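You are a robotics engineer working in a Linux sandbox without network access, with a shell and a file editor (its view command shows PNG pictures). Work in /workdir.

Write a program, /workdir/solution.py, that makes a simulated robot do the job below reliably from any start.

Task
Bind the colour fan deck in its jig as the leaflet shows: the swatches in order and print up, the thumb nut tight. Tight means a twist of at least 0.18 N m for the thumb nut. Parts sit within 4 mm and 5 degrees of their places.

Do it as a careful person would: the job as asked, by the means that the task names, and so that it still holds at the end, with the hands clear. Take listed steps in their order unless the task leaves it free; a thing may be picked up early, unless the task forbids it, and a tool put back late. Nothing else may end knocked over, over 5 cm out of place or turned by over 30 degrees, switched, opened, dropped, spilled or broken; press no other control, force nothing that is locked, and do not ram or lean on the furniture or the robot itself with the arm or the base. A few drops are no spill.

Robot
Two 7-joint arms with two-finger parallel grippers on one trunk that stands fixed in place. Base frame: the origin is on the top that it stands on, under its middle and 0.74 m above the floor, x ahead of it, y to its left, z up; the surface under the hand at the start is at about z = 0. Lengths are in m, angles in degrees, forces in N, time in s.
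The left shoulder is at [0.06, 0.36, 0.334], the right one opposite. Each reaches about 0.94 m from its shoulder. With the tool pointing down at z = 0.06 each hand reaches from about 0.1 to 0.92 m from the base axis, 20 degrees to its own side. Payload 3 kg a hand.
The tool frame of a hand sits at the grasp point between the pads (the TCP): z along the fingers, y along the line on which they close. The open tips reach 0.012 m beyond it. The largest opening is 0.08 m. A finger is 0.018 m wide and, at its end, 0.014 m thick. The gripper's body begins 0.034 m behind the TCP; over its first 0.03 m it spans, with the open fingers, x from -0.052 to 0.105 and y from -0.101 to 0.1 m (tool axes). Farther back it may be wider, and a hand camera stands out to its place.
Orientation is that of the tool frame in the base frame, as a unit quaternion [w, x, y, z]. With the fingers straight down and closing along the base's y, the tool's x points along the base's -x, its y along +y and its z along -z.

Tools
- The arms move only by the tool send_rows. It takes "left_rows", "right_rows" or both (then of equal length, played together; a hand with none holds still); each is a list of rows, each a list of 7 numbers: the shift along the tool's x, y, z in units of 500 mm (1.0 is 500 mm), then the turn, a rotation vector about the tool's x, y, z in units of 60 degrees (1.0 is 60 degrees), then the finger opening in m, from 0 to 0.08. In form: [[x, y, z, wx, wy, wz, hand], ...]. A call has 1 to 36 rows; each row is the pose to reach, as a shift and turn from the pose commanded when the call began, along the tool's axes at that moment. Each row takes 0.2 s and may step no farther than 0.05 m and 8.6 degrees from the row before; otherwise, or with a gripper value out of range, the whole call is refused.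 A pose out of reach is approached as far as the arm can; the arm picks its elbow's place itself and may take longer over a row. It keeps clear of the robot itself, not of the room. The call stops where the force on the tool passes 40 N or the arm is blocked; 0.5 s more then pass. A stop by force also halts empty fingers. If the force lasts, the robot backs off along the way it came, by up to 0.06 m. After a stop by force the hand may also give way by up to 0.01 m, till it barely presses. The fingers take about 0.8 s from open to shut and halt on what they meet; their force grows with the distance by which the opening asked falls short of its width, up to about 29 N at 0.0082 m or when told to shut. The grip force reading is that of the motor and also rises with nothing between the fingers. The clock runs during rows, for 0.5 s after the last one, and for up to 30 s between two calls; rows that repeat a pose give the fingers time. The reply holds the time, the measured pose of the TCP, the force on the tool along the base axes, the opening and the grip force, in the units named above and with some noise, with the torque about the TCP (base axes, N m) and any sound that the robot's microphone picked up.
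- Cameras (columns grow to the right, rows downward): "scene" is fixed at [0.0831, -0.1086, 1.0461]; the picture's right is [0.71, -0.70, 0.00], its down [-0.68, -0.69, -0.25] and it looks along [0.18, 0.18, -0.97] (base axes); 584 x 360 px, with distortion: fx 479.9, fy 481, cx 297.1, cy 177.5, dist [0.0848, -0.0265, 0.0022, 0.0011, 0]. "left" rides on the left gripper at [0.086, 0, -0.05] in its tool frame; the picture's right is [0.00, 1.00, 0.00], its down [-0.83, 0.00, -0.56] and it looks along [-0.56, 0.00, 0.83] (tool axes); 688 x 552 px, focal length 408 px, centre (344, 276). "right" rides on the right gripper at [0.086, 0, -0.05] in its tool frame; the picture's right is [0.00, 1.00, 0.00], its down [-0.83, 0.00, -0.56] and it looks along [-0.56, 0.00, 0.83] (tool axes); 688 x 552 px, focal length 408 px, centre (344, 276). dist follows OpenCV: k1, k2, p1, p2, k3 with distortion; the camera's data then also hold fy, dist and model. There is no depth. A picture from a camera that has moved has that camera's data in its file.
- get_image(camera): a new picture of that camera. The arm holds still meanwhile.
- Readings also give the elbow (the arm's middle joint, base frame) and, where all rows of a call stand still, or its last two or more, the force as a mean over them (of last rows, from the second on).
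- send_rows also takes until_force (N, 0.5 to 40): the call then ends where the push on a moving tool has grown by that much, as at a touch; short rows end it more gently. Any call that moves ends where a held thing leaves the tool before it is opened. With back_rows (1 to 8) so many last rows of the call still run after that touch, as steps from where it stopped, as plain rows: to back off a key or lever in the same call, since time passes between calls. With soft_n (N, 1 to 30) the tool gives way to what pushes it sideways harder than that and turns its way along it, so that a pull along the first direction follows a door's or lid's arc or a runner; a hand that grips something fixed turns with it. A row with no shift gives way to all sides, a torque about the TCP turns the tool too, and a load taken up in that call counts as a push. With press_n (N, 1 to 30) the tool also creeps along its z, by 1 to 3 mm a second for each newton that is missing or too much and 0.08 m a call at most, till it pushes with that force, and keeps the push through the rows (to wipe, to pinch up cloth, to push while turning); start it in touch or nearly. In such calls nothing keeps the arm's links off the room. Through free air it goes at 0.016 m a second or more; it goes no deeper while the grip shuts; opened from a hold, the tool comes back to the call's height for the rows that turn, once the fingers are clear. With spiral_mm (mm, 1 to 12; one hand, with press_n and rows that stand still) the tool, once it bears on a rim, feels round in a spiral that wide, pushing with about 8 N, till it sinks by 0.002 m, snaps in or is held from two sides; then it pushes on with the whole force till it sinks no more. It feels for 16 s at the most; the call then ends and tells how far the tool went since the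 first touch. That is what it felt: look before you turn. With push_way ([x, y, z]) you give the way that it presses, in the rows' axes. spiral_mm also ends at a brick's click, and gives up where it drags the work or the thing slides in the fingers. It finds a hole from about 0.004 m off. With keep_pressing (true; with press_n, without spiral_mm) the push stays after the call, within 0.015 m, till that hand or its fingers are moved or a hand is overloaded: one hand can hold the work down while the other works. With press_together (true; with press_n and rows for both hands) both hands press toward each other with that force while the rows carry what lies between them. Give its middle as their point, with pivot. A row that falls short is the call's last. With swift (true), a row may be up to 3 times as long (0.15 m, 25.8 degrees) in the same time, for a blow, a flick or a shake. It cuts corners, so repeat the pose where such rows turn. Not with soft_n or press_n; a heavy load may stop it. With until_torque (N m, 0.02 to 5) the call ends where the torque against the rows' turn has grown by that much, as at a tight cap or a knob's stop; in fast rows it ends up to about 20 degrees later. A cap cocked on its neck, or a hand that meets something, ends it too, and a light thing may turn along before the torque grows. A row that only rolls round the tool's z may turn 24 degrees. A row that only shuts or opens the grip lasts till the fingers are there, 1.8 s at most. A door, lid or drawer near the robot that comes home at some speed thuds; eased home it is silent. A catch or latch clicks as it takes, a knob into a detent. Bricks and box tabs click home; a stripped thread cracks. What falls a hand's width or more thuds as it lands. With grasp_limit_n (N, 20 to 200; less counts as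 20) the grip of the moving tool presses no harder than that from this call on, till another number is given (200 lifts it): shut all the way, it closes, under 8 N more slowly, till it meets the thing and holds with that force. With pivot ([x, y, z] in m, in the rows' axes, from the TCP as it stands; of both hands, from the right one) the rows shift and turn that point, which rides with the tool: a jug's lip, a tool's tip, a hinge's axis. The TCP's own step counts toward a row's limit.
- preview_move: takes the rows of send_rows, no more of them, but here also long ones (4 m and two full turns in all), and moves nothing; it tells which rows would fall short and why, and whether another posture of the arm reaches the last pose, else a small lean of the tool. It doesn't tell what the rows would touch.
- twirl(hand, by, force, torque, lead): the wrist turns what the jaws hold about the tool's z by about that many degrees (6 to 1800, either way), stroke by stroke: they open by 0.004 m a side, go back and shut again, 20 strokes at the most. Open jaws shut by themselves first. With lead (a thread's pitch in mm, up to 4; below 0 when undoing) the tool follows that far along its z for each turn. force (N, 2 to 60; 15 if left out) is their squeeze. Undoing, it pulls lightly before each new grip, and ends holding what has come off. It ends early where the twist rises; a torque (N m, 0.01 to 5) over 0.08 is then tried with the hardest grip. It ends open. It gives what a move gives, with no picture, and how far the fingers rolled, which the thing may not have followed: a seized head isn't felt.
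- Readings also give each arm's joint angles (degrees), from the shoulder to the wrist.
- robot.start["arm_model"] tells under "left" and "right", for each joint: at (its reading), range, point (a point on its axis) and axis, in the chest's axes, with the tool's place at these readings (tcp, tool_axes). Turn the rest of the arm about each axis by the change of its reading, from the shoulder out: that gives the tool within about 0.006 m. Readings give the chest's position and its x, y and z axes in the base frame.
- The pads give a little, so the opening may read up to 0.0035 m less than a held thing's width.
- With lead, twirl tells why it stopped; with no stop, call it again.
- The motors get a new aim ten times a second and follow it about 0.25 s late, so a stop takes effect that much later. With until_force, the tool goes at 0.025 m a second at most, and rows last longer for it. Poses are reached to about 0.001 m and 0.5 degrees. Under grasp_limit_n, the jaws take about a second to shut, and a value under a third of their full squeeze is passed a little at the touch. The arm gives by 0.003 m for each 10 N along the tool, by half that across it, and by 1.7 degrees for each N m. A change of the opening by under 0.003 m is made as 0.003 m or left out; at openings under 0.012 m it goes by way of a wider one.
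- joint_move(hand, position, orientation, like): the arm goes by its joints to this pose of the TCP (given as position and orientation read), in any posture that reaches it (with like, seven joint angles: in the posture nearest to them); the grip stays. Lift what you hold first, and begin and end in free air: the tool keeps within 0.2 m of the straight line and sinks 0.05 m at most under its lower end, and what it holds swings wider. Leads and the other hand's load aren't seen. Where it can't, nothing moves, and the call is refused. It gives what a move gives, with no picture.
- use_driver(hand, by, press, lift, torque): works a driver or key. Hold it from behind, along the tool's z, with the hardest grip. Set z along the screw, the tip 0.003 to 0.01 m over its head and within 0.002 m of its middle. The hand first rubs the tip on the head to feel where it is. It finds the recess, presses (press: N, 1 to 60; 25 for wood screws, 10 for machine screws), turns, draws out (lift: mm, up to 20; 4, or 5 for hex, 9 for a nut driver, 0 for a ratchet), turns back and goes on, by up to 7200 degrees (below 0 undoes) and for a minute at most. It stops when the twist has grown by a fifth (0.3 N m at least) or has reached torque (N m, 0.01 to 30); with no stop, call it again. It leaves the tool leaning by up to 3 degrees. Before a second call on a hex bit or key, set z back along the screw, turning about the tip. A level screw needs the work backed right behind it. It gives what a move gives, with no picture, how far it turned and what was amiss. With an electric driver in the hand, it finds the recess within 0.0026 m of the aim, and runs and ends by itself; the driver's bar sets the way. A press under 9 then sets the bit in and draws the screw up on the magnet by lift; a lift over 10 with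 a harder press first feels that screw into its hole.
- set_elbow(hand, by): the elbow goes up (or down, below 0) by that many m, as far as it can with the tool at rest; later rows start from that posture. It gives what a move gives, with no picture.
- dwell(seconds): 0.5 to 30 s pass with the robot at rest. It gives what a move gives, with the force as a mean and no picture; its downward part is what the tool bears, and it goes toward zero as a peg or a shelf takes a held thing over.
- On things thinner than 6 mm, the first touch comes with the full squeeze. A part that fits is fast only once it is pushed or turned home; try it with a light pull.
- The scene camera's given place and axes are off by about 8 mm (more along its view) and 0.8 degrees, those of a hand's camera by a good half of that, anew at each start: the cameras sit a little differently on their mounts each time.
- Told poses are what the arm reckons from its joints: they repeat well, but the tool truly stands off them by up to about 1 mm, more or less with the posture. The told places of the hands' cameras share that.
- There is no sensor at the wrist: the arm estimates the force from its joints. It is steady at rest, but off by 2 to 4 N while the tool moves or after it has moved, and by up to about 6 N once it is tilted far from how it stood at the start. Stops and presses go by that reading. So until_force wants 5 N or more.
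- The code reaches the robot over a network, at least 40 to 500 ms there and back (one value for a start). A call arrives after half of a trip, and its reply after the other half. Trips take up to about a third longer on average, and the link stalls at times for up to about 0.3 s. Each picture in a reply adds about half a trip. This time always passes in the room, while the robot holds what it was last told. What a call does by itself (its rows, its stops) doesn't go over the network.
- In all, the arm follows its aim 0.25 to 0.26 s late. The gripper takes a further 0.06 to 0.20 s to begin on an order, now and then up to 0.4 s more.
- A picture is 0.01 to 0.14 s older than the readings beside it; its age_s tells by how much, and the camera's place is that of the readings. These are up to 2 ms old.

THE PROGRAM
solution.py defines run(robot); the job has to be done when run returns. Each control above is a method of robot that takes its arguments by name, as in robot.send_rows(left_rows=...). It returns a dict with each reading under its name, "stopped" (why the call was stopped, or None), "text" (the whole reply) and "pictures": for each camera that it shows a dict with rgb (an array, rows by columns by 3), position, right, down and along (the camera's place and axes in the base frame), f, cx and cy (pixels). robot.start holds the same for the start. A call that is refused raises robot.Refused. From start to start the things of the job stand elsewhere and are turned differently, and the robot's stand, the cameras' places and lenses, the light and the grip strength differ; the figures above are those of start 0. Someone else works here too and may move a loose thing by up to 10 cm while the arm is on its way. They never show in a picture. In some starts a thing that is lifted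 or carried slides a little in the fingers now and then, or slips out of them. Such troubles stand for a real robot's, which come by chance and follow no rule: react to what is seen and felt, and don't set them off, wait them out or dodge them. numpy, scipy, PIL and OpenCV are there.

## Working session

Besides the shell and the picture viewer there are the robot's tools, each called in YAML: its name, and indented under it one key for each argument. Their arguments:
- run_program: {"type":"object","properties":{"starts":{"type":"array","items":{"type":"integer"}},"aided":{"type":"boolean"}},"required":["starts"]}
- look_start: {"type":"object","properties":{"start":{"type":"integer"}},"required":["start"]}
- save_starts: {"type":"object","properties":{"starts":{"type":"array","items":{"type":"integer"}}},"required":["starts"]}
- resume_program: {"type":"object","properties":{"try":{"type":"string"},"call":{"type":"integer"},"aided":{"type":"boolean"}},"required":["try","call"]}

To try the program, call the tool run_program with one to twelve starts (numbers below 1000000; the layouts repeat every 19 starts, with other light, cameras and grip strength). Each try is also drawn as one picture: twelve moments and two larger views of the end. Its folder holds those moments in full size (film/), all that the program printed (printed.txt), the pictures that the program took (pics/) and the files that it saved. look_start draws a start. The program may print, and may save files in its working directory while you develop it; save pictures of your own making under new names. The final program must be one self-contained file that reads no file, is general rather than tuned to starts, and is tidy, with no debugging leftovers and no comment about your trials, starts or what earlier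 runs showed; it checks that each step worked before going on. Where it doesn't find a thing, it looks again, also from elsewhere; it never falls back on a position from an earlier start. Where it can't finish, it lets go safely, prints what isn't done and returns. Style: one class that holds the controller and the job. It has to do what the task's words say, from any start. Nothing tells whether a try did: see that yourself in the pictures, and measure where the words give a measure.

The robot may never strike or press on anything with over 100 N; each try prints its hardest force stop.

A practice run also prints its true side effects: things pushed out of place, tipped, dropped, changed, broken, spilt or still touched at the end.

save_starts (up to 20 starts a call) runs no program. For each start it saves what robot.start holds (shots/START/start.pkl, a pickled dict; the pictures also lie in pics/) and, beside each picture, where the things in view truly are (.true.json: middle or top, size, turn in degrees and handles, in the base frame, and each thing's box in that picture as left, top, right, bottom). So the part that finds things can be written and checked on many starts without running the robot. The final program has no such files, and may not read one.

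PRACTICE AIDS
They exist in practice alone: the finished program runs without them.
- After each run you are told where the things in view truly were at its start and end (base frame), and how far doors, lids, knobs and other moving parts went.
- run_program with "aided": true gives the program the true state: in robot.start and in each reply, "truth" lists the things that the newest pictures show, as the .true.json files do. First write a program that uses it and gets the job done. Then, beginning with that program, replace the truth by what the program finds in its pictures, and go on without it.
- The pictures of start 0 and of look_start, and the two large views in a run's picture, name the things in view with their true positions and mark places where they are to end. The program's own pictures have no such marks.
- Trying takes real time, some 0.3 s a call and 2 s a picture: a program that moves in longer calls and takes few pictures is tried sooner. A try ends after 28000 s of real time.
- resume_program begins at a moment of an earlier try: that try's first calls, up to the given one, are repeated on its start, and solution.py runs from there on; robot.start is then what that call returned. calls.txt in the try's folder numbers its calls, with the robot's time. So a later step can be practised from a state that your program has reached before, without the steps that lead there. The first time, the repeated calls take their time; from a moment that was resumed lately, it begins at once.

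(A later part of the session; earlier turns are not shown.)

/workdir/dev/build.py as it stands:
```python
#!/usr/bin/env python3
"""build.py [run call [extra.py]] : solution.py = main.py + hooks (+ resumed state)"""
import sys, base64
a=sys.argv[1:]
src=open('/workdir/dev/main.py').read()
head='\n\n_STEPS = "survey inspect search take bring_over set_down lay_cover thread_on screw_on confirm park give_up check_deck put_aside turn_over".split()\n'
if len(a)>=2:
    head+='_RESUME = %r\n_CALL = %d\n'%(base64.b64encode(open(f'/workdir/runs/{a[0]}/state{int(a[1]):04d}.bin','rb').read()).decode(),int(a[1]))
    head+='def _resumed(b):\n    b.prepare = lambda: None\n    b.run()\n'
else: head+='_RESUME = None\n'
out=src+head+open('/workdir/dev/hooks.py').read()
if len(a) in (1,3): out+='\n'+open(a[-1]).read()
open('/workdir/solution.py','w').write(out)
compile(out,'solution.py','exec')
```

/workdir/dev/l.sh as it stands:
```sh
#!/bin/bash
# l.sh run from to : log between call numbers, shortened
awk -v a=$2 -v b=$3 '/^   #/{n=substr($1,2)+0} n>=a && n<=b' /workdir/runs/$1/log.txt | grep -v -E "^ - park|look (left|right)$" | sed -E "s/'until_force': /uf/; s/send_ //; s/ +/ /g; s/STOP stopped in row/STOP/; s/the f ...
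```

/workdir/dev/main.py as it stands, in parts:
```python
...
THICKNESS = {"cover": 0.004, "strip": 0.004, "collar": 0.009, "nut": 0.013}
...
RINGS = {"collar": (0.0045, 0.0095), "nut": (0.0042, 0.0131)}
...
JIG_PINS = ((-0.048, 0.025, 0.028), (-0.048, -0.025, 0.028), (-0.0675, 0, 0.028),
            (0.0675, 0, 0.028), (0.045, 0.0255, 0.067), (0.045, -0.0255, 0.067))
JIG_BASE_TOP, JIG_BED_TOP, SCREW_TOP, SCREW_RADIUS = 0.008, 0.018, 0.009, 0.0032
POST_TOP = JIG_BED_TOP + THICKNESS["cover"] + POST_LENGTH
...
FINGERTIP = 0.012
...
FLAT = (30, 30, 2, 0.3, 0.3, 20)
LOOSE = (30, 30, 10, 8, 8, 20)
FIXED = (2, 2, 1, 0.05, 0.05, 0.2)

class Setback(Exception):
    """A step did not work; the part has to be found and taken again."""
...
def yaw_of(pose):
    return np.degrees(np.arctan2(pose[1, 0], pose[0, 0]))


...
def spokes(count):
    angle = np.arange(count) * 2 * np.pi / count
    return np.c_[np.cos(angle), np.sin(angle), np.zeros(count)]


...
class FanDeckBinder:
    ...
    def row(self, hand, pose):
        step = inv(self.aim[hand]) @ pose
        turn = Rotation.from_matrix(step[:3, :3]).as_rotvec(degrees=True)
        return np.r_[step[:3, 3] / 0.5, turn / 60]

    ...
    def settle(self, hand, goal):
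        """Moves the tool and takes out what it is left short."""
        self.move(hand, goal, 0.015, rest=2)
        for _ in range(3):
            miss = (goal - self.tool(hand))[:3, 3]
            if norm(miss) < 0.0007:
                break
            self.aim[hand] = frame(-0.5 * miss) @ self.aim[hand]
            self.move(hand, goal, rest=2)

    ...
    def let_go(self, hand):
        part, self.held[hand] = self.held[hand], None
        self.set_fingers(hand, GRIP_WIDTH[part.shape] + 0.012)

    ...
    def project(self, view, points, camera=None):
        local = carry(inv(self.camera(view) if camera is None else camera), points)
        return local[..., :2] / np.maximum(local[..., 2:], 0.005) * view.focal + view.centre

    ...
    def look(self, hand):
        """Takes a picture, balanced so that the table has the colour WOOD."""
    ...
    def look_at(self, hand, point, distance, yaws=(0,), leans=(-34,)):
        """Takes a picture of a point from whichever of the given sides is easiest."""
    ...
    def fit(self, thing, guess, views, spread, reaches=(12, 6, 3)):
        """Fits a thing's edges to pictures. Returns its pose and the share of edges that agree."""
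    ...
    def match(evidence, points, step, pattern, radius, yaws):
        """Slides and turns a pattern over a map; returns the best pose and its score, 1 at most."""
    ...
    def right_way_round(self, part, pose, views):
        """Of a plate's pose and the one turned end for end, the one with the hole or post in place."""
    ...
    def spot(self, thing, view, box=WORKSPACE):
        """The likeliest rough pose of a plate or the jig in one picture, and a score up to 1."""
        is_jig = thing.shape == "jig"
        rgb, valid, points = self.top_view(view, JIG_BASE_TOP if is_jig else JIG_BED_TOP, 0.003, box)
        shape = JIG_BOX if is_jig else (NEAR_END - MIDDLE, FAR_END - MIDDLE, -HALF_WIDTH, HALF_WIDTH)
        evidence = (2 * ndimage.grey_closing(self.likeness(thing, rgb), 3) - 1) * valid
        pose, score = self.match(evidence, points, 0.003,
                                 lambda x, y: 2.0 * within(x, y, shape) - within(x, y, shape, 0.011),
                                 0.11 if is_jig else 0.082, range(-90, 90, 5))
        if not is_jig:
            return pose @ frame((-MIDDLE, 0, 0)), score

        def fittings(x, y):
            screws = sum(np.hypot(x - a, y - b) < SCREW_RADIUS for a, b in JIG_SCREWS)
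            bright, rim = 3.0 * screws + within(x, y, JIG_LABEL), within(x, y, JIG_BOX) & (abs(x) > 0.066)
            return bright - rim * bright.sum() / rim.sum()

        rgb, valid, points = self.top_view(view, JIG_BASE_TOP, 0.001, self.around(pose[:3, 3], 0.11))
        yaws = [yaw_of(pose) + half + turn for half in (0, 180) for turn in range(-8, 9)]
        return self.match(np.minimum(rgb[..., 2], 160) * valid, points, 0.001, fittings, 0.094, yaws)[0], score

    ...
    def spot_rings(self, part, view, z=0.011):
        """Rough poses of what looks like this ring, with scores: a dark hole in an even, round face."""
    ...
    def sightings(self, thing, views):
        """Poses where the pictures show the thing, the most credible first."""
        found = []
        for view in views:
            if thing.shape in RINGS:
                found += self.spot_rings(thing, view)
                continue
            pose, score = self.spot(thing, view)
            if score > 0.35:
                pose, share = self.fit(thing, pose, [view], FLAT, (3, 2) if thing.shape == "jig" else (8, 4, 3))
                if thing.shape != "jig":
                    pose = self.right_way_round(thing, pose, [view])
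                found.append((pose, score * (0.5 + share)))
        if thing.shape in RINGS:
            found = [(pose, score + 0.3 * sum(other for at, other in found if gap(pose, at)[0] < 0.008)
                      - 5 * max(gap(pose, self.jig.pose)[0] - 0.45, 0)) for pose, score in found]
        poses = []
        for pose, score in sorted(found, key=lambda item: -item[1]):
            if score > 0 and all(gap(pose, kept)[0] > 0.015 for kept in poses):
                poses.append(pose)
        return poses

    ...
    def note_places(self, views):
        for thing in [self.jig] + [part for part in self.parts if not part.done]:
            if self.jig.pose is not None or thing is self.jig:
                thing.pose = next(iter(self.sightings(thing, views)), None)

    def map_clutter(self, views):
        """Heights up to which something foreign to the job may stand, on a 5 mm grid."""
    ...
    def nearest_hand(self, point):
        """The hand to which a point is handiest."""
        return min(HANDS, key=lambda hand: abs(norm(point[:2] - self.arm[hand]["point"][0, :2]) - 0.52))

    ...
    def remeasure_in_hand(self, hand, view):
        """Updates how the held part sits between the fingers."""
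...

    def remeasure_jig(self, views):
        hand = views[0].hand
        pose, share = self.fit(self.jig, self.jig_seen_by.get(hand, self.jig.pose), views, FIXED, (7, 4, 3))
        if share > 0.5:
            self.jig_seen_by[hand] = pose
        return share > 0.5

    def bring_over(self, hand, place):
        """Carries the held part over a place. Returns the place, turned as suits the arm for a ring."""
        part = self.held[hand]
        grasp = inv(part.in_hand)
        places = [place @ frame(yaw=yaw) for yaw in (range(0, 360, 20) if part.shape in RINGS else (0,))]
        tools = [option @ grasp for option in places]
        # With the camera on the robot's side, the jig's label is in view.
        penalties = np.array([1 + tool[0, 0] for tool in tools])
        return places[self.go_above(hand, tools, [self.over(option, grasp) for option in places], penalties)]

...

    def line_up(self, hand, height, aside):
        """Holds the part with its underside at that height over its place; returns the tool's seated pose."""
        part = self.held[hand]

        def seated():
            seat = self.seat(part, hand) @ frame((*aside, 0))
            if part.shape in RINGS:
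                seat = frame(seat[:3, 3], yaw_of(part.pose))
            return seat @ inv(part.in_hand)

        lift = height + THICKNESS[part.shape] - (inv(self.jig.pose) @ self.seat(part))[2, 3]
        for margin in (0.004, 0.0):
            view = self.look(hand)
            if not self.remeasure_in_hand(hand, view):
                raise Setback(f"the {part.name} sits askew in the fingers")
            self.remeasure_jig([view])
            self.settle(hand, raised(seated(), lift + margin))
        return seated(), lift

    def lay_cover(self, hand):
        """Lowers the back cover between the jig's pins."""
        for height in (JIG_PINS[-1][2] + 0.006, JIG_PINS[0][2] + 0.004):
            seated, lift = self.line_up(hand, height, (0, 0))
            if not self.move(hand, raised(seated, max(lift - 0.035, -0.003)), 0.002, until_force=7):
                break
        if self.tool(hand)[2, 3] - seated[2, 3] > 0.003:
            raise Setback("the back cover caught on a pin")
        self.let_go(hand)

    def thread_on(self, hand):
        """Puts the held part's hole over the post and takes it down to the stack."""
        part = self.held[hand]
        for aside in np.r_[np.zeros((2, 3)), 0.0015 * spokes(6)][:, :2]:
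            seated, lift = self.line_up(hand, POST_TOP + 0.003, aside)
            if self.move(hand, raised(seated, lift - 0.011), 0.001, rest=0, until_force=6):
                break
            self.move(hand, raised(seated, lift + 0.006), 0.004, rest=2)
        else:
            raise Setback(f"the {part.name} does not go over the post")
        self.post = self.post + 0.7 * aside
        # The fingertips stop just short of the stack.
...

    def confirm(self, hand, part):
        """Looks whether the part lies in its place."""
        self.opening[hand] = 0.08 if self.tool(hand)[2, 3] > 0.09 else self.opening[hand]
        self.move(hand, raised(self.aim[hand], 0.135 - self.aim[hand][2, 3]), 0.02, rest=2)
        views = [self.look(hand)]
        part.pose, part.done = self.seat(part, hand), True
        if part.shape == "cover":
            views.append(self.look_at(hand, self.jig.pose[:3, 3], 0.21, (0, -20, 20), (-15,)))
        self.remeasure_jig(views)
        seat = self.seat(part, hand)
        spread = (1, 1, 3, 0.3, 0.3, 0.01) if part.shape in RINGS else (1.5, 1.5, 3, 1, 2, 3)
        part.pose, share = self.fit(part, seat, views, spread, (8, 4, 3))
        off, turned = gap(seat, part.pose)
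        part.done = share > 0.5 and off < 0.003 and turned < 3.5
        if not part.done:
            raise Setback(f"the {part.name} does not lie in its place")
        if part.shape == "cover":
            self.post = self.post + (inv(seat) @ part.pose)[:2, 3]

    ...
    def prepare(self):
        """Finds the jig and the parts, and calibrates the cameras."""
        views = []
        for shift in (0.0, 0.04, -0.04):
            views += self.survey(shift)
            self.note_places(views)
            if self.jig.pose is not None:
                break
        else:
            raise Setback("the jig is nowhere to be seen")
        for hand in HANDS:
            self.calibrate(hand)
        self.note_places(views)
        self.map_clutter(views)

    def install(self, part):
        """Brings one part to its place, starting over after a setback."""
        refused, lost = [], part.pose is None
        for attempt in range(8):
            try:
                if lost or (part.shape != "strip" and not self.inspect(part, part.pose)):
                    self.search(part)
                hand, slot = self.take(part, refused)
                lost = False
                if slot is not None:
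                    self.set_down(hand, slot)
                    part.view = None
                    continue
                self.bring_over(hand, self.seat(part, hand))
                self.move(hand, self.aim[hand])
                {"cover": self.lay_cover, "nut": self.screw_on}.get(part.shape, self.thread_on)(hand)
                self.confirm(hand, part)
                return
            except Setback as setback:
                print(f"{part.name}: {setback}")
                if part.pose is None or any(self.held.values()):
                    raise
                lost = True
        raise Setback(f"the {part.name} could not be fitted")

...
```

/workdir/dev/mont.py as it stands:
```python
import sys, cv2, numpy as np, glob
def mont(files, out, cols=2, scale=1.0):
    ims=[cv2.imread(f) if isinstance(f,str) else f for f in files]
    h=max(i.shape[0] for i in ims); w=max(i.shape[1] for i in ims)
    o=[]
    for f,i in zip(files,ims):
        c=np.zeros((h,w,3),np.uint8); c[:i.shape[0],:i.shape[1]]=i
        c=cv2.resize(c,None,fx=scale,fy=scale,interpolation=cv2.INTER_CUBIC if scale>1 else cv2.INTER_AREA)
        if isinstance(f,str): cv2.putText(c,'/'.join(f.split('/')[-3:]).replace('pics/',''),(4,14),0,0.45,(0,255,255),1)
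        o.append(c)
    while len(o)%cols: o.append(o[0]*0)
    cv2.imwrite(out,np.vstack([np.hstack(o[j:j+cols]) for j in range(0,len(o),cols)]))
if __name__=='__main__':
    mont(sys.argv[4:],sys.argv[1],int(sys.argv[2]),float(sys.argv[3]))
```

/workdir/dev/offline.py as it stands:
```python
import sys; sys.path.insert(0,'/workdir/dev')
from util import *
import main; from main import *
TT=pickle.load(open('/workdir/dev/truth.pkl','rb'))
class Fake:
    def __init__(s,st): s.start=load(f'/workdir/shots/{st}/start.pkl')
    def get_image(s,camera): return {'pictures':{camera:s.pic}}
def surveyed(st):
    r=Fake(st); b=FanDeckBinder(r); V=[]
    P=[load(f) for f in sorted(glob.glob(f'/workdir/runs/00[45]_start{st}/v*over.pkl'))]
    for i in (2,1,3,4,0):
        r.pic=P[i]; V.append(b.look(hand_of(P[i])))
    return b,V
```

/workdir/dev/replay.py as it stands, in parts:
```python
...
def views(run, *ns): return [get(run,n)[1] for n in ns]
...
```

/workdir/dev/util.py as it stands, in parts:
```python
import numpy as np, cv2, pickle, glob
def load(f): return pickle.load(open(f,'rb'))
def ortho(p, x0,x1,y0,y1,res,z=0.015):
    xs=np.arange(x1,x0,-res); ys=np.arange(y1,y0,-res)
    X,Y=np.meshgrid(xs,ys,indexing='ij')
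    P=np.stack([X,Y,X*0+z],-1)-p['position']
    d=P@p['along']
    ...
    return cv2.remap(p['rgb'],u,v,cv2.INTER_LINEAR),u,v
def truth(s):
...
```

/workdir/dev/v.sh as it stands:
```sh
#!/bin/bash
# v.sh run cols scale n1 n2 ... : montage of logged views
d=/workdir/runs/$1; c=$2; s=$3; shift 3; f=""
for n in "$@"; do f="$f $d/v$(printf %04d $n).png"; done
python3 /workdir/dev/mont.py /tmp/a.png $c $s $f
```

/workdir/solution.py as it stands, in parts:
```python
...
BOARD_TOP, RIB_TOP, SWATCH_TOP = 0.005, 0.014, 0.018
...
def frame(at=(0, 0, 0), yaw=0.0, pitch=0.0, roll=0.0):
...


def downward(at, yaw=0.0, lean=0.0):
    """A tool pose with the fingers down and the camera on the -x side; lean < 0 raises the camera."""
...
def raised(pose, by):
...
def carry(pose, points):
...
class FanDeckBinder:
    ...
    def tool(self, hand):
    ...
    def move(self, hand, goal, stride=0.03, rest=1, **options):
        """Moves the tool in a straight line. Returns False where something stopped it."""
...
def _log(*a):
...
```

```bash
cd /workdir; dev/l.sh 011_start0 216 300 | grep -E "SETBACK|STOP|grasp| - (take|insp)" | head -30; ls runs/011_start0/v02*.png | tr '\n' ' ' | sed 's/runs.011_start0.v0//g; s/.png//g'
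```

```text
 - inspect blue call 217
 - take blue call 224
 grasp right [38.0 0.0 6.7 | 180.0 -20.0 180.0] slot None
 #238 314s r at [325. -27.2 144.8] F [0.6, 0.4, 0.1] op 0.0097 g 0 STOP 3 (right hand): the held thing left the tool; the commanded pose is now the measured one 
SETBACK in take the blue is not between the fingers
 - inspect blue call 242
 - take blue call 248
 grasp left [65.0 0.0 10.3 | 180.0 -20.0 180.0] slot None
 #256 339s l {uf8} at [322.9 -84.9 34.4] F [-1.4, 1.7, 1.8] op 0.0489 g 0 STOP 2 (left hand): FORCE
SETBACK in take something is in the way beside the blue
 - inspect blue call 260
 - take blue call 266
 grasp right [65.0 0.0 10.3 | 180.0 -20.0 180.0] slot None
 #277 368s r {uf8} at [323. -85.1 34.3] F [-0.2, 0.5, 1.0] op 0.0489 g 0 STOP 2 (right hand): FORCE
SETBACK in take something is in the way beside the blue
 - inspect blue call 284
 - take blue call 290
 grasp left [65.0 0.0 10.3 | 180.0 -20.0 180.0] slot None
 #299 401s l {uf8} at [323. -85. 34.2] F [-1.3, 0.6, 2.3] op 0.0491 g 0 STOP 2 (left hand): FORCE
SETBACK in take something is in the way beside the blue
200 203 206 211 214 217 221 224 230 232 235 242 245 248 252 254 260 263 266 273 275 284 287 290 294 296 
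```

```bash
cd /workdir; dev/v.sh 011_start0 3 0.7 134 143 185 242 245 254
```

```text
(no output)
```

View /tmp/a.png

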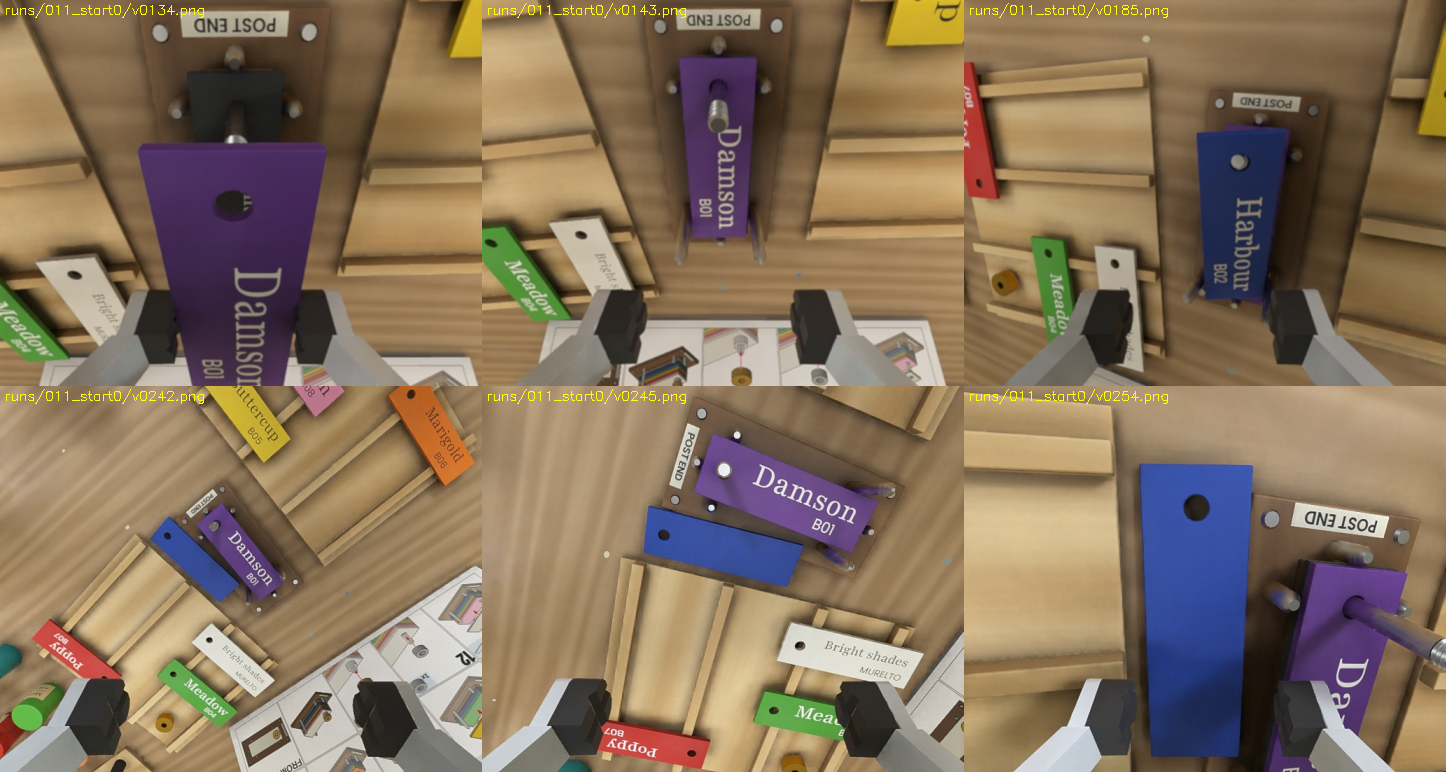

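```bash
cd /workdir/dev
cat > x_body.py <<'EOF'
def _resumed(self):
    hand = "right"
    self.opening[hand] = 0.052
    seat = self.seat(self.parts[1], hand)
    for along, lean in ((0.022, 0), (0.03, 0), (0.038, 0), (0.056, 0), (0.065, 0), (0.072, 0), (0.038, -10), (0.038, -20), (0.056, -20), (0.038, 10), (0.056, 10)):
        low = frame((*carry(seat, (along, 0, 0))[:2], 0.027)) @ downward((0, 0, 0), 0, lean)
        self.move(hand, raised(low, 0.06), rest=2)
        ok = self.move(hand, low, 0.003, until_force=6)
        _log("BODY", along, lean, ok, self.tool(hand)[2, 3])
        self.move(hand, raised(low, 0.06), rest=0)
    for along in (0.015, 0.025, 0.035, 0.045, 0.055):
        low = frame((*carry(seat, (-along, 0, 0))[:2], 0.027)) @ downward((0, 0, 0), 0, 0)
        self.opening[hand] = 0.08
        self.move(hand, raised(self.aim[hand], 0.03), rest=0)
        self.move(hand, raised(low, 0.06), rest=2)
        ok = self.move(hand, low, 0.003, until_force=6)
        _log("BODY", -along, ok, self.tool(hand)[2, 3])
        self.move(hand, raised(low, 0.06), rest=0)
EOF
./build.py 011_start0 95 x_body.py; ls -la ../solution.py
```

```text
-rw-r--r-- 1 agent agent 1814403 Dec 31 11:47 ../solution.py
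```

resume_program:
  try: "011_start0"
  call: 95
  aided: true

```text
start 0: the program ran to its end; ended at 241 s after 53 calls; force stops 1, the hardest at 40 N; side effects: none; picture: runs/012_start0/film.png
truly, at the start (base frame, m): back cover middle [0.391, 0.036, 0.044], turned -124.0 degrees; purple swatch middle [0.363, 0.155, 0.016], turned -89.0 degrees; blue swatch middle [0.297, -0.227, 0.016], turned -84.0 degrees; teal swatch middle [0.202, 0.227, 0.016], turned 91.0 degrees; green swatch middle [0.456, -0.209, 0.016], turned -84.0 degrees; yellow swatch middle [0.205, 0.077, 0.016], turned -89.0 degrees; orange swatch middle [0.362, 0.23, 0.016], turned -89.0 degrees; red swatch middle [0.305, -0.301, 0.016], turned 96.0 degrees; pink swatch middle [0.203, 0.152, 0.016], turned -89.0 degrees; front cover middle [0.448, -0.135, 0.016], turned -84.0 degrees; spacer collar middle [0.332, 0.31, 0.005], turned -29.0 degrees; thumb nut middle [0.464, -0.284, 0.012], turned 96.0 degrees; leaflet middle [0.638, -0.011, 0.133], turned -91.0 degrees; ribbed drying board middle [0.283, 0.153, 0.007], turned -89.0 degrees; ribbed drying board middle [0.376, -0.218, 0.007], turned -84.0 degrees
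truly, at the end (base frame, m): back cover middle [0.334, -0.029, 0.049], turned -90.0 degrees; purple swatch middle [0.363, 0.155, 0.016], turned -89.0 degrees; blue swatch middle [0.297, -0.227, 0.016], turned -84.0 degrees; teal swatch middle [0.202, 0.227, 0.016], turned 91.0 degrees; green swatch middle [0.456, -0.209, 0.016], turned -84.0 degrees; yellow swatch middle [0.205, 0.077, 0.016], turned -89.0 degrees; orange swatch middle [0.362, 0.23, 0.016], turned -89.0 degrees; pink swatch middle [0.203, 0.152, 0.016], turned -89.0 degrees; front cover middle [0.448, -0.135, 0.016], turned -84.0 degrees; spacer collar middle [0.332, 0.31, 0.005], turned -29.0 degrees; thumb nut middle [0.464, -0.284, 0.012], turned 96.0 degrees; ribbed drying board middle [0.283, 0.153, 0.007], turned -89.0 degrees; ribbed drying board middle [0.376, -0.218, 0.007], turned -84.0 degrees; green tester pot middle [0.322, -0.391, 0.026], turned -105.0 degrees; leaflet middle [0.638, -0.011, 0.133], turned -91.0 degrees; orange tester pot middle [0.404, -0.391, 0.026], turned -120.0 degrees
```

```bash
cd /workdir; grep -E "BODY" runs/012_start0/log.txt; grep -n -B2 "STOP" runs/012_start0/log.txt | grep -v until | grep STOP | cut -c1-220
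```

```text
BODY 0.022 0 True 0.0268
BODY 0.03 0 True 0.0272
BODY 0.038 0 True 0.0267
BODY 0.056 0 True 0.0271
BODY 0.065 0 True 0.0273
BODY 0.072 0 True 0.0273
BODY 0.038 -10 True 0.0274
BODY 0.038 -20 True 0.027
BODY 0.056 -20 True 0.0271
BODY 0.038 10 True 0.0272
BODY 0.056 10 True 0.0271
BODY -0.015 False 0.045
BODY -0.025 True 0.0271
BODY -0.035 False 0.034
BODY -0.045 False 0.0341
BODY -0.055 False 0.0339
```

```bash
cd /workdir/dev; python3 - <<'EOF'
s=open('main.py').read()
def rep(a,b,n=1):
    global s
    assert s.count(a)>=1,a
    s=s.replace(a,b)
rep("FIXED = (2, 2, 1, 0.05, 0.05, 0.2)","FIXED = (3, 3, 0.05, 0.02, 0.02, 0.5)")
rep("""        return self.match(np.minimum(rgb[..., 2], 160) * valid, points, 0.001, fittings, 0.094, yaws)[0], score""",
"""        pose = self.match(np.minimum(rgb[..., 2], 160) * valid, points, 0.001, fittings, 0.094, yaws)[0]
        return raised(pose, -JIG_BASE_TOP), score""")
rep("""            if score > 0.35:
                pose, share = self.fit(thing, pose, [view], FLAT, (3, 2) if thing.shape == "jig" else (8, 4, 3))
                if thing.shape != "jig":
                    pose = self.right_way_round(thing, pose, [view])
                found.append((pose, score * (0.5 + share)))
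""","""            if score < 0.35:
                continue
            if thing.shape == "jig":
                pose, share = self.fit(thing, pose, [view], FIXED, (3, 2))
            else:
                pose, share = self.fit(thing, pose, [view], FLAT, (8, 4, 3))
                pose = self.right_way_round(thing, pose, [view])
            found.append((pose, score * (0.5 + share)))
""")
rep("""            if norm(miss) < 0.0007:
                break
            self.aim[hand] = frame(-0.5 * miss) @ self.aim[hand]""","""            if norm(miss) < 0.0011:
                break
            self.aim[hand] = frame(-0.5 * miss) @ self.aim[hand]""")
a=s.index("    def remeasure_jig("); b=s.index("    def bring_over(")
s=s[:a]+'''    def remeasure_jig(self, views):
        """Updates where this hand finds the jig: each arm reckons its own place a little differently."""
        hand = views[0].hand
        guess = self.jig_seen_by.get(hand, self.jig.pose)
        pose, share = max((self.fit(self.jig, frame((*guess[:2, 3], 0), yaw_of(guess)), views, FIXED, reaches)
                           for reaches in ((6, 3), (16, 8, 4, 3))), key=lambda result: result[1])
        if share > 0.55:
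            self.jig.pose = self.jig_seen_by[hand] = pose
        return share > 0.55

'''+s[b:]
a=s.index("    def line_up("); b=s.index("    def confirm(")
s=s[:a]+'''    def line_up(self, hand, height, aside):
        """Holds the part with its underside at that height over its place; returns the tool's seated pose."""
        part = self.held[hand]
        for margin in (0.003, 0.0):
            view = self.look(hand)
            if not self.remeasure_in_hand(hand, view):
                raise Setback(f"the {part.name} sits askew in the fingers")
            if not self.remeasure_jig([view]) and hand not in self.jig_seen_by and not margin:
                raise Setback("the jig is not in view")
            seat = self.seat(part, hand) @ frame(aside)
            if part.shape in RINGS:
                seat = frame(seat[:3, 3], yaw_of(part.pose))
            seated = seat @ inv(part.in_hand)
            self.settle(hand, raised(seated, height + margin + THICKNESS[part.shape] - seat[2, 3]))
        return seated

    def lower(self, hand):
        """Takes the held part down over the post and between the pins, and lets it go on the stack."""
        part = self.held[hand]
        stack = self.seat(part)[2, 3] - THICKNESS[part.shape]
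        height = (JIG_PINS[-1][2] if part.shape == "cover" else POST_TOP) + 0.003
        for aside in np.r_[np.zeros((2, 3)), 0.0013 * spokes(6)]:
            seated = self.line_up(hand, height, aside)
            start = self.aim[hand]
            # The fingertips stop just short of the stack.
            tips = carry(seated, [(x, 0, FINGERTIP) for x in (-0.007, 0.007)])[:, 2].min()
            end = raised(seated, max(stack + 0.0008 - tips, 0.0))
            entered = self.move(hand, raised(start, max(-0.009, end[2, 3] - start[2, 3])), 0.001, 0, until_force=6)
            if entered:
                self.move(hand, end, 0.003, until_force=9)
            left = self.tool(hand)[2, 3] - end[2, 3]
            if left < 0.002:
                self.let_go(hand)
                return
            if entered:
                height = stack + self.tool(hand)[2, 3] - seated[2, 3] + 0.004
            self.move(hand, raised(seated, height + 0.003 - stack), 0.003, rest=2)
        raise Setback(f"the {part.name} does not go down to its place")

    def screw_on(self, hand):
        """Sets the nut on the post and turns it down tight."""
        seated = self.line_up(hand, POST_TOP + 0.003, (0, 0, 0))
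        raise KeyboardInterrupt

'''+s[b:]
rep("""                {"cover": self.lay_cover, "nut": self.screw_on}.get(part.shape, self.thread_on)(hand)
""","""                (self.screw_on if part.shape == "nut" else self.lower)(hand)
""")
rep("""        part.done = share > 0.5 and off < 0.003 and turned < 3.5
""","""        part.done = share > 0.5 and off < 0.0045 and turned < 3.5
""")
rep("""        self.note_places(views)
        self.map_clutter(views)
""","""        self.note_places(views)
        self.map_clutter(views)
        point = self.jig.pose[:3, 3]
        if not any(self.remeasure_jig([self.look_at(self.nearest_hand(point), point, 0.22, yaws, (-15, -25))])
                   for yaws in ((0, -20, 20), (-70, -45), (70, 45))):
            raise Setback("the jig cannot be measured")
""")
open('main.py','w').write(s)
s=open('build.py').read().replace("lay_cover thread_on","lower"); open('build.py','w').write(s)
EOF
./build.py
```

```text
(no output)
```

run_program:
  starts: [0,4]
  aided: true

```text
start 0: the program ran to its end; ended at 834 s after 608 calls; force stops 2, the hardest at 50 N; side effects: none; picture: runs/013_start0/film.png
truly, at the start (base frame, m): back cover middle [0.391, 0.036, 0.044], turned -124.0 degrees; purple swatch middle [0.363, 0.155, 0.016], turned -89.0 degrees; blue swatch middle [0.297, -0.227, 0.016], turned -84.0 degrees; teal swatch middle [0.202, 0.227, 0.016], turned 91.0 degrees; green swatch middle [0.456, -0.209, 0.016], turned -84.0 degrees; yellow swatch middle [0.205, 0.077, 0.016], turned -89.0 degrees; orange swatch middle [0.362, 0.23, 0.016], turned -89.0 degrees; red swatch middle [0.305, -0.301, 0.016], turned 96.0 degrees; pink swatch middle [0.203, 0.152, 0.016], turned -89.0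 degrees; front cover middle [0.448, -0.135, 0.016], turned -84.0 degrees; spacer collar middle [0.332, 0.31, 0.005], turned -29.0 degrees; thumb nut middle [0.464, -0.284, 0.012], turned 96.0 degrees; leaflet middle [0.638, -0.011, 0.133], turned -91.0 degrees; ribbed drying board middle [0.283, 0.153, 0.007], turned -89.0 degrees; ribbed drying board middle [0.376, -0.218, 0.007], turned -84.0 degrees
truly, at the end (base frame, m): back cover middle [0.336, -0.03, 0.049], turned -90.0 degrees; purple swatch middle [0.336, -0.03, 0.024], turned -90.0 degrees; blue swatch middle [0.336, -0.031, 0.028], turned -90.0 degrees; teal swatch middle [0.336, -0.029, 0.032], turned -90.0 degrees; green swatch middle [0.335, -0.029, 0.036], turned -90.0 degrees; yellow swatch middle [0.337, -0.03, 0.04], turned -90.0 degrees; orange swatch middle [0.336, -0.029, 0.043], turned -90.0 degrees; red swatch middle [0.336, -0.03, 0.047], turned -90.0 degrees; pink swatch middle [0.336, -0.029, 0.051], turned -90.0 degrees; front cover middle [0.337, -0.029, 0.055], turned -90.0 degrees; spacer collar middle [0.289, -0.03, 0.062], turned -149.0 degrees; thumb nut middle [0.464, -0.284, 0.012], turned 96.0 degrees; sign arch middle [0.479, -0.47, 0.048], turned -90.0 degrees; orange tester pot middle [0.404, -0.391, 0.026], turned -120.0 degrees; pink tester pot middle [0.404, -0.473, 0.026], turned -60.0 degrees; arch holder middle [0.495, -0.47, 0.011], turned -90.0 degrees
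blue swatch: the blue swatch is not between the fingers
spacer collar: the spacer collar does not lie in its place
spacer collar: the left arm was stopped: stopped (left hand): the force on the tool passed its limit at 47 N (the readings are from after the stop); the commanded pose is now the measured one
spacer collar: the left arm was stopped: stopped (left hand): the force on the tool passed its limit at 50 N (the readings are from after the stop); the commanded pose is now the measured one
spacer collar: the spacer collar is nowhere to be seen
Stopped: the spacer collar is nowhere to be seen. Not done: spacer collar, thumb nut

start 4: the program ran to its end; ended at 457 s after 293 calls; force stops 0; side effects: fan red is still touched; picture: runs/013_start4/film.png
truly, at the start (base frame, m): back cover middle [0.305, 0.037, 0.043], turned 107.0 degrees; purple swatch middle [0.375, 0.161, 0.016], turned -90.0 degrees; blue swatch middle [0.263, -0.228, 0.016], turned -91.0 degrees; teal swatch middle [0.215, 0.236, 0.016], turned 90.0 degrees; green swatch middle [0.423, -0.23, 0.016], turned -91.0 degrees; yellow swatch middle [0.215, 0.086, 0.016], turned -90.0 degrees; orange swatch middle [0.375, 0.236, 0.016], turned -90.0 degrees; red swatch middle [0.261, -0.303, 0.016], turned 89.0 degrees; pink swatch middle [0.215, 0.161, 0.016], turned -90.0 degrees; front cover middle [0.424, -0.155, 0.016], turned -91.0 degrees; spacer collar middle [0.454, 0.344, 0.005], turned 0.0 degrees; thumb nut middle [0.544, -0.266, 0.007], turned -44.0 degrees; leaflet middle [0.618, -0.009, 0.133], turned -89.0 degrees; ribbed drying board middle [0.295, 0.161, 0.007], turned -90.0 degrees; ribbed drying board middle [0.343, -0.229, 0.007], turned -91.0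 degrees
truly, at the end (base frame, m): back cover middle [0.336, -0.03, 0.049], turned -90.0 degrees; purple swatch middle [0.336, -0.031, 0.024], turned -90.0 degrees; blue swatch middle [0.337, -0.03, 0.028], turned -90.0 degrees; teal swatch middle [0.336, -0.03, 0.032], turned -90.0 degrees; green swatch middle [0.335, -0.031, 0.036], turned -90.0 degrees; yellow swatch middle [0.336, -0.031, 0.04], turned -90.0 degrees; orange swatch middle [0.335, -0.03, 0.044], turned -90.0 degrees; red swatch middle [0.262, -0.303, 0.104], turned 89.0 degrees; pink swatch middle [0.215, 0.161, 0.016], turned -90.0 degrees; front cover middle [0.424, -0.155, 0.016], turned -91.0 degrees; thumb nut middle [0.544, -0.266, 0.007], turned -44.0 degrees; teal tester pot middle [0.24, -0.391, 0.026], turned -50.0 degrees; green tester pot middle [0.322, -0.391, 0.026], turned -105.0 degrees; ribbed drying board middle [0.343, -0.229, 0.007], turned -91.0 degrees; orange tester pot middle [0.404, -0.391, 0.026], turned -120.0 degrees; purple tester pot middle [0.24, -0.473, 0.026], turned -85.0 degrees
teal swatch: the teal swatch is not between the fingers
red swatch: the right arm cannot go there: it found no way there; nothing moved
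Stopped: the right arm cannot go there: it found no way there; nothing moved. Not done: red swatch, pink swatch, front cover, spacer collar, thumb nut
```

```bash
cd /workdir; for r in 013_start0 013_start4; do grep -E "END" runs/$r/log.txt; grep -B4 SETBACK runs/$r/log.txt | grep -v -E "^ - park|look (left|right)$" | sed -E "s/'until_force': /uf/; s/send_ //; s/ +/ /g; s/STOP stopped in row/STOP/; s/ swatch//; s/vs truth/T/" | cut -c1-150; done; grep -c "STOP" runs/013_start*/log.txt
```

```text
END calls 608 clock 834.4 real 634 cpu 48
 - bring_over left call 136
 #137 194s joint r at [ 362.5 -470.6 835.1] F [-0.1, 0.7, 0.9] op 0.0519 g 0 
 #138 196s joint l at [ 300.1 -180.2 114. ] F [-1.1, 2.1, -1.5] op 0.0000 g 22 STOP stopped (left hand): the held thing left the tool; the commanded p
SETBACK in bring_over the blue is not between the fingers
--
 fit jig v[387] [335.7 -29.9 0.0 | 0.2 -0.0 0.0] share 0.89 moved 0.4 mm 0.1 deg 
 fit jig v[387] [335.7 -29.9 0.0 | 0.2 -0.0 0.0] share 0.89 moved 0.4 mm 0.1 deg 
 fit spacer collar v[387] [288.8 -29.8 67.4 | 0.2 -0.0 -0.0] share 0.44 moved 0.6 mm 0.0 deg T [-0.2 0.2 0.9]
SETBACK in confirm the spacer collar does not lie in its place
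--
 #432 592s l at [642.6 166.3 165.9] F [-2.7, 2.0, 4.5] op 0.0799 g 0 
 #434 594s joint l at [635.5 152.9 175.6] F [-7.7, 3.1, 5.4] op 0.0791 g 0 STOP stopped (left hand): the force on the tool passed its limit at 47 N (t
SETBACK in inspect the left arm was stopped: stopped (left hand): the force on the tool passed its limit at 47 N (the readings are from after the stop
--
 #517 706s joint r at [ 562.3 -477.5 514.4] F [-0.8, -0.8, 0.0] op 0.0799 g 0 
 #518 708s joint r at [ 362.4 -469.7 834.5] F [0.1, 0.5, 1.2] op 0.0799 g 0 
 #519 710s joint l at [663.6 171.2 217.8] F [-3.2, 2.0, 10.4] op 0.0799 g 0 STOP stopped (left hand): the force on the tool passed its limit at 50 N (
SETBACK in inspect the left arm was stopped: stopped (left hand): the force on the tool passed its limit at 50 N (the readings are from after the stop
--
 #606 834s joint r at [ 469.5 -401.1 165. ] F [-0.1, -1.0, 0.8] op 0.0799 g 0 
 #607 834s r at [ 469.5 -401.2 164.9] F [0.0, -1.2, 0.8] op 0.0799 g 0 
SETBACK in search the spacer collar is nowhere to be seen
END calls 293 clock 456.5 real 374 cpu 33
 - bring_over right call 166
 #167 271s joint l at [362.2 469.7 834.8] F [-0.2, -1.0, -0.8] op 0.0520 g 0 
 #168 272s joint r at [233.2 221.7 116.3] F [-0.3, -0.3, -0.1] op 0.0000 g 24 STOP stopped (right hand): the held thing left the tool; the commanded p
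SETBACK in bring_over the teal is not between the fingers
--
 #292 456s l at [ 272.5 -302.8 116.5] F [-1.7, -0.3, -1.1] op 0.0389 g 32 
 - bring_over left call 292
 #293 joint_move REFUSED it found no way there; nothing moved
SETBACK in park the right arm cannot go there: it found no way there; nothing moved
runs/013_start0/log.txt:3
runs/013_start4/log.txt:1
```

```bash
cd /workdir; dev/l.sh 013_start0 355 387 | grep -v -E "fit jig|joint" | cut -c1-140; cd dev; python3 - <<'EOF'
import pickle, numpy as np
TT=pickle.load(open('truth.pkl','rb'))
for st in range(19):
    T=TT[st]; j=np.array(T['sign arch']['centre'][:2])+(-0.144,0.439)
    l=T['leaflet']; print(st,j.round(3),(np.array(l['centre'][:2])-j).round(3),l['size'],l['yaw'],end=' | ' if st%2==0 else '\n')
print(set(n for st in range(19) for n in TT[st] if 'board' not in n and 'swatch' not in n and 'pot' not in n))
EOF
```

```text
 #357 487s r at [345.2 299.5 164.9] F [-0.3, -0.3, 0.5] op 0.0799 g 0 
 #360 490s r at [323.1 302.5 165.4] F [-0.9, 0.5, -0.1] op 0.0799 g 0 
 fit spacer collar v[358, 361] [332.8 309.5 9.1 | -0.0 0.0 -0.0] share 0.93 moved 2.1 mm 0.0 deg T [ 0.8 -0.5 -0.4]
 - take spacer collar call 361
 grasp right [0.0 0.0 4.5 | -60.0 0.0 180.0] slot None
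 #364 496s r at [332.5 309.1 117.3] F [-0.6, 1.0, -1.0] op 0.0281 g 0 
 fit spacer collar v[365] [332.5 308.5 10.8 | -0.0 0.1 0.0] share 0.84 moved 2.0 mm 0.0 deg T [ 0.5 -1.5 1.3]
 #366 500s r {uf8} at [332.1 308.7 35.9] F [-0.1, 0.3, 0.7] op 0.0281 g 0 
 fit spacer collar v[367] [333.2 308.3 10.3 | -0.0 0.0 0.0] share 0.84 moved 0.9 mm 0.0 deg T [ 1.2 -1.7 0.8]
 fit spacer collar v[365, 367] [332.6 309.2 9.4 | 0.0 0.1 0.1] share 0.77 moved 1.7 mm 0.1 deg T [ 0.6 -0.8 -0.1]
 #368 501s r at [332.3 309. 28.2] F [0.6, 0.3, 1.2] op 0.0281 g 0 
 #369 502s r {uf8} at [332.2 309.2 14.5] F [-0.5, -0.2, 0.8] op 0.0281 g 0 
 fit spacer collar v[370] [333.1 308.0 10.2 | 0.0 0.1 0.1] share 0.83 moved 1.6 mm 0.0 deg T [ 1.1 -2. 0.7]
 fit spacer collar v[365, 367, 370] [332.6 309.1 9.4 | 0.0 0.1 0.3] share 0.80 moved 0.1 mm 0.2 deg T [ 0.6 -0.8 -0.1]
 #371 504s r at [332.2 309.1 14.4] F [-0.5, -0.1, 0.9] op 0.0175 g 29 
 #372 505s r at [332.3 309.3 34.6] F [-0.5, 1.0, 0.3] op 0.0175 g 29 
 #373 508s r at [333. 309.2 116.8] F [-0.1, -0.9, 0.4] op 0.0175 g 29 
 - bring_over right call 373
 #378 514s r at [288.9 -30. 116.8] F [-0.2, 0.4, 0.7] op 0.0175 g 29 
 - lower right call 378
 fit spacer collar v[379] [289.1 -29.9 111.4 | -119.9 -0.3 -0.3] share 1.00 moved 0.5 mm 0.3 deg T [ 0.1 0.1 -0.1]
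 in hand [-0.3 -0.1 5.3 | -60.0 0.0 180.0]
 #380 516s r at [288.2 -30.6 99.6] F [-0.8, -0.1, 0.3] op 0.0175 g 29 
 fit spacer collar v[381] [288.7 -30.6 93.9 | -119.8 0.1 -0.2] share 1.00 moved 0.2 mm 0.1 deg T [ 0.7 -0.6 0.4]
 in hand [-0.5 -0.1 5.5 | -60.0 0.1 180.0]
 #382 517s r at [288.4 -30.3 96.2] F [-0.8, 0.1, 0.4] op 0.0175 g 30 
 #383 520s r {uf6} at [288.6 -29.9 87.4] F [0.7, -0.4, 0.8] op 0.0175 g 29 
 #384 521s r {uf9} at [288.8 -30.1 72.1] F [0.1, -0.2, 0.8] op 0.0175 g 29 
 #385 523s r at [288.8 -30.1 72.1] F [-0.1, -0.1, 0.8] op 0.0315 g 0 
 - confirm right spacer collar call 385
 #386 525s r at [288.2 -30.4 134.4] F [0.2, 0.6, 0.8] op 0.0315 g 0 
 fit spacer collar v[387] [288.8 -29.8 67.4 | 0.2 -0.0 -0.0] share 0.44 moved 0.6 mm 0.0 deg T [-0.2 0.2 0.9]
SETBACK in confirm the spacer collar does not lie in its place
 - search spacer collar call 387
0 [ 0.335 -0.031] [0.303 0.02 ] [0.42, 0.193, 0.265] -91.0 | 1 [ 0.285 -0.131] [0.281 0.013] [0.42, 0.193, 0.265] -91.0
2 [0.335 0.369] [ 0.286 -0.013] [0.42, 0.193, 0.265] -88.0 | 3 [ 0.335 -0.131] [0.288 0.036] [0.42, 0.193, 0.265] -90.0
4 [ 0.335 -0.031] [0.283 0.022] [0.42, 0.193, 0.265] -89.0 | 5 [ 0.335 -0.131] [ 0.298 -0.064] [0.42, 0.193, 0.265] -88.0
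6 [0.335 0.019] [0.304 0.001] [0.42, 0.193, 0.265] -90.0 | 7 [ 0.335 -0.081] [0.309 0.03 ] [0.42, 0.193, 0.265] -90.0
8 [0.285 0.069] [0.304 0.001] [0.42, 0.193, 0.265] -90.0 | 9 [ 0.335 -0.131] [0.304 0.001] [0.42, 0.193, 0.265] -90.0
10 [ 0.335 -0.131] [0.255 0.006] [0.42, 0.193, 0.265] -87.0 | 11 [ 0.335 -0.081] [0.287 0.002] [0.42, 0.193, 0.265] -89.0
12 [ 0.335 -0.081] [0.263 0.014] [0.42, 0.193, 0.265] -88.0 | 13 [ 0.335 -0.031] [ 0.301 -0.061] [0.42, 0.193, 0.265] -91.0
14 [ 0.335 -0.031] [0.301 0.04 ] [0.42, 0.193, 0.265] -93.0 | 15 [0.335 0.019] [0.299 0.099] [0.42, 0.193, 0.265] -86.0
16 [ 0.335 -0.131] [0.302 0.008] [0.42, 0.193, 0.265] -88.0 | 17 [ 0.335 -0.131] [ 0.285 -0.002] [0.42, 0.193, 0.265] -94.0
18 [ 0.285 -0.031] [0.308 0.041] [0.42, 0.193, 0.265] -90.0 | {'leaflet', 'back cover', 'front cover', 'spacer collar', 'display base', 'arch holder', 'thumb nut', 'sign arch'}
```

View /workdir/runs/013_start4/film.png

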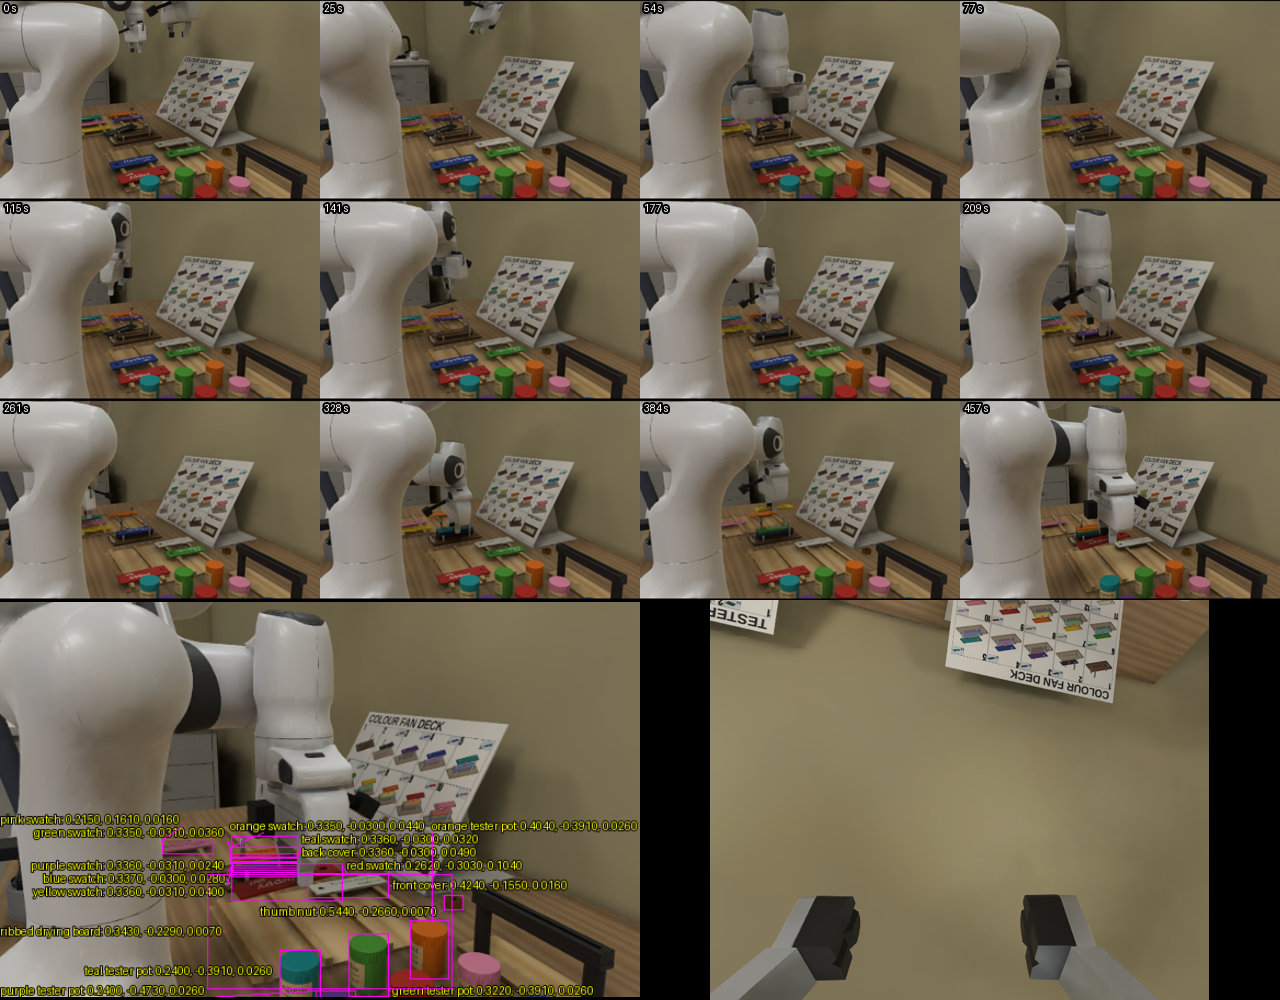

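```bash
cd /workdir/dev; cat > t.py <<'EOF'
from offline import *
from mont import mont
rows=[]
for st in range(19):
    b,V=surveyed(st); T=TT[st]; b.jig.pose=frame((*(np.array(T['sign arch']['centre'][:2])+(-0.144,0.439)),0))
    for p in b.parts[-2:]:
        tr=[];fa=[]
        for v in V:
            for pose,sc in b.spot_rings(p,v):
                if pose[0,3]>T['leaflet']['centre'][0]-0.09 and abs(pose[1,3]-T['leaflet']['centre'][1])<.3 and norm(pose[:2,3]-T[p.name]['centre'][:2])>.02: continue
                f,sh=b.fit(p,pose,[v],(3,3,1,.1,.1,.01),(3,2))
                px=np.int32(b.project(v,pose[:3,3])); im=cv2.copyMakeBorder(np.uint8(np.clip(v.rgb,0,255))[...,::-1],20,20,20,20,0)[px[1]:px[1]+40,px[0]:px[0]+40]
                (tr if norm(pose[:2,3]-T[p.name]['centre'][:2])<0.018 else fa).append((sc,sh,im))
        tr.sort(key=lambda t:-t[0]); fa.sort(key=lambda t:-t[0]); row=[]
        for L in (tr,fa):
            for k in range(3):
                if k<len(L):
                    im=cv2.resize(L[k][2],(76,76),interpolation=cv2.INTER_CUBIC); cv2.putText(im,'%.2f %.2f'%L[k][:2],(0,10),0,.38,(0,255,0) if L is tr else (0,255,255),1)
                else: im=np.zeros((76,76,3),np.uint8)
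                row.append(im)
        rows.append(np.hstack(row))
mont(rows[0::2]+rows[1::2],'/tmp/a.png',3,1)
EOF
python3 t.py
```

```text
(no output)
```

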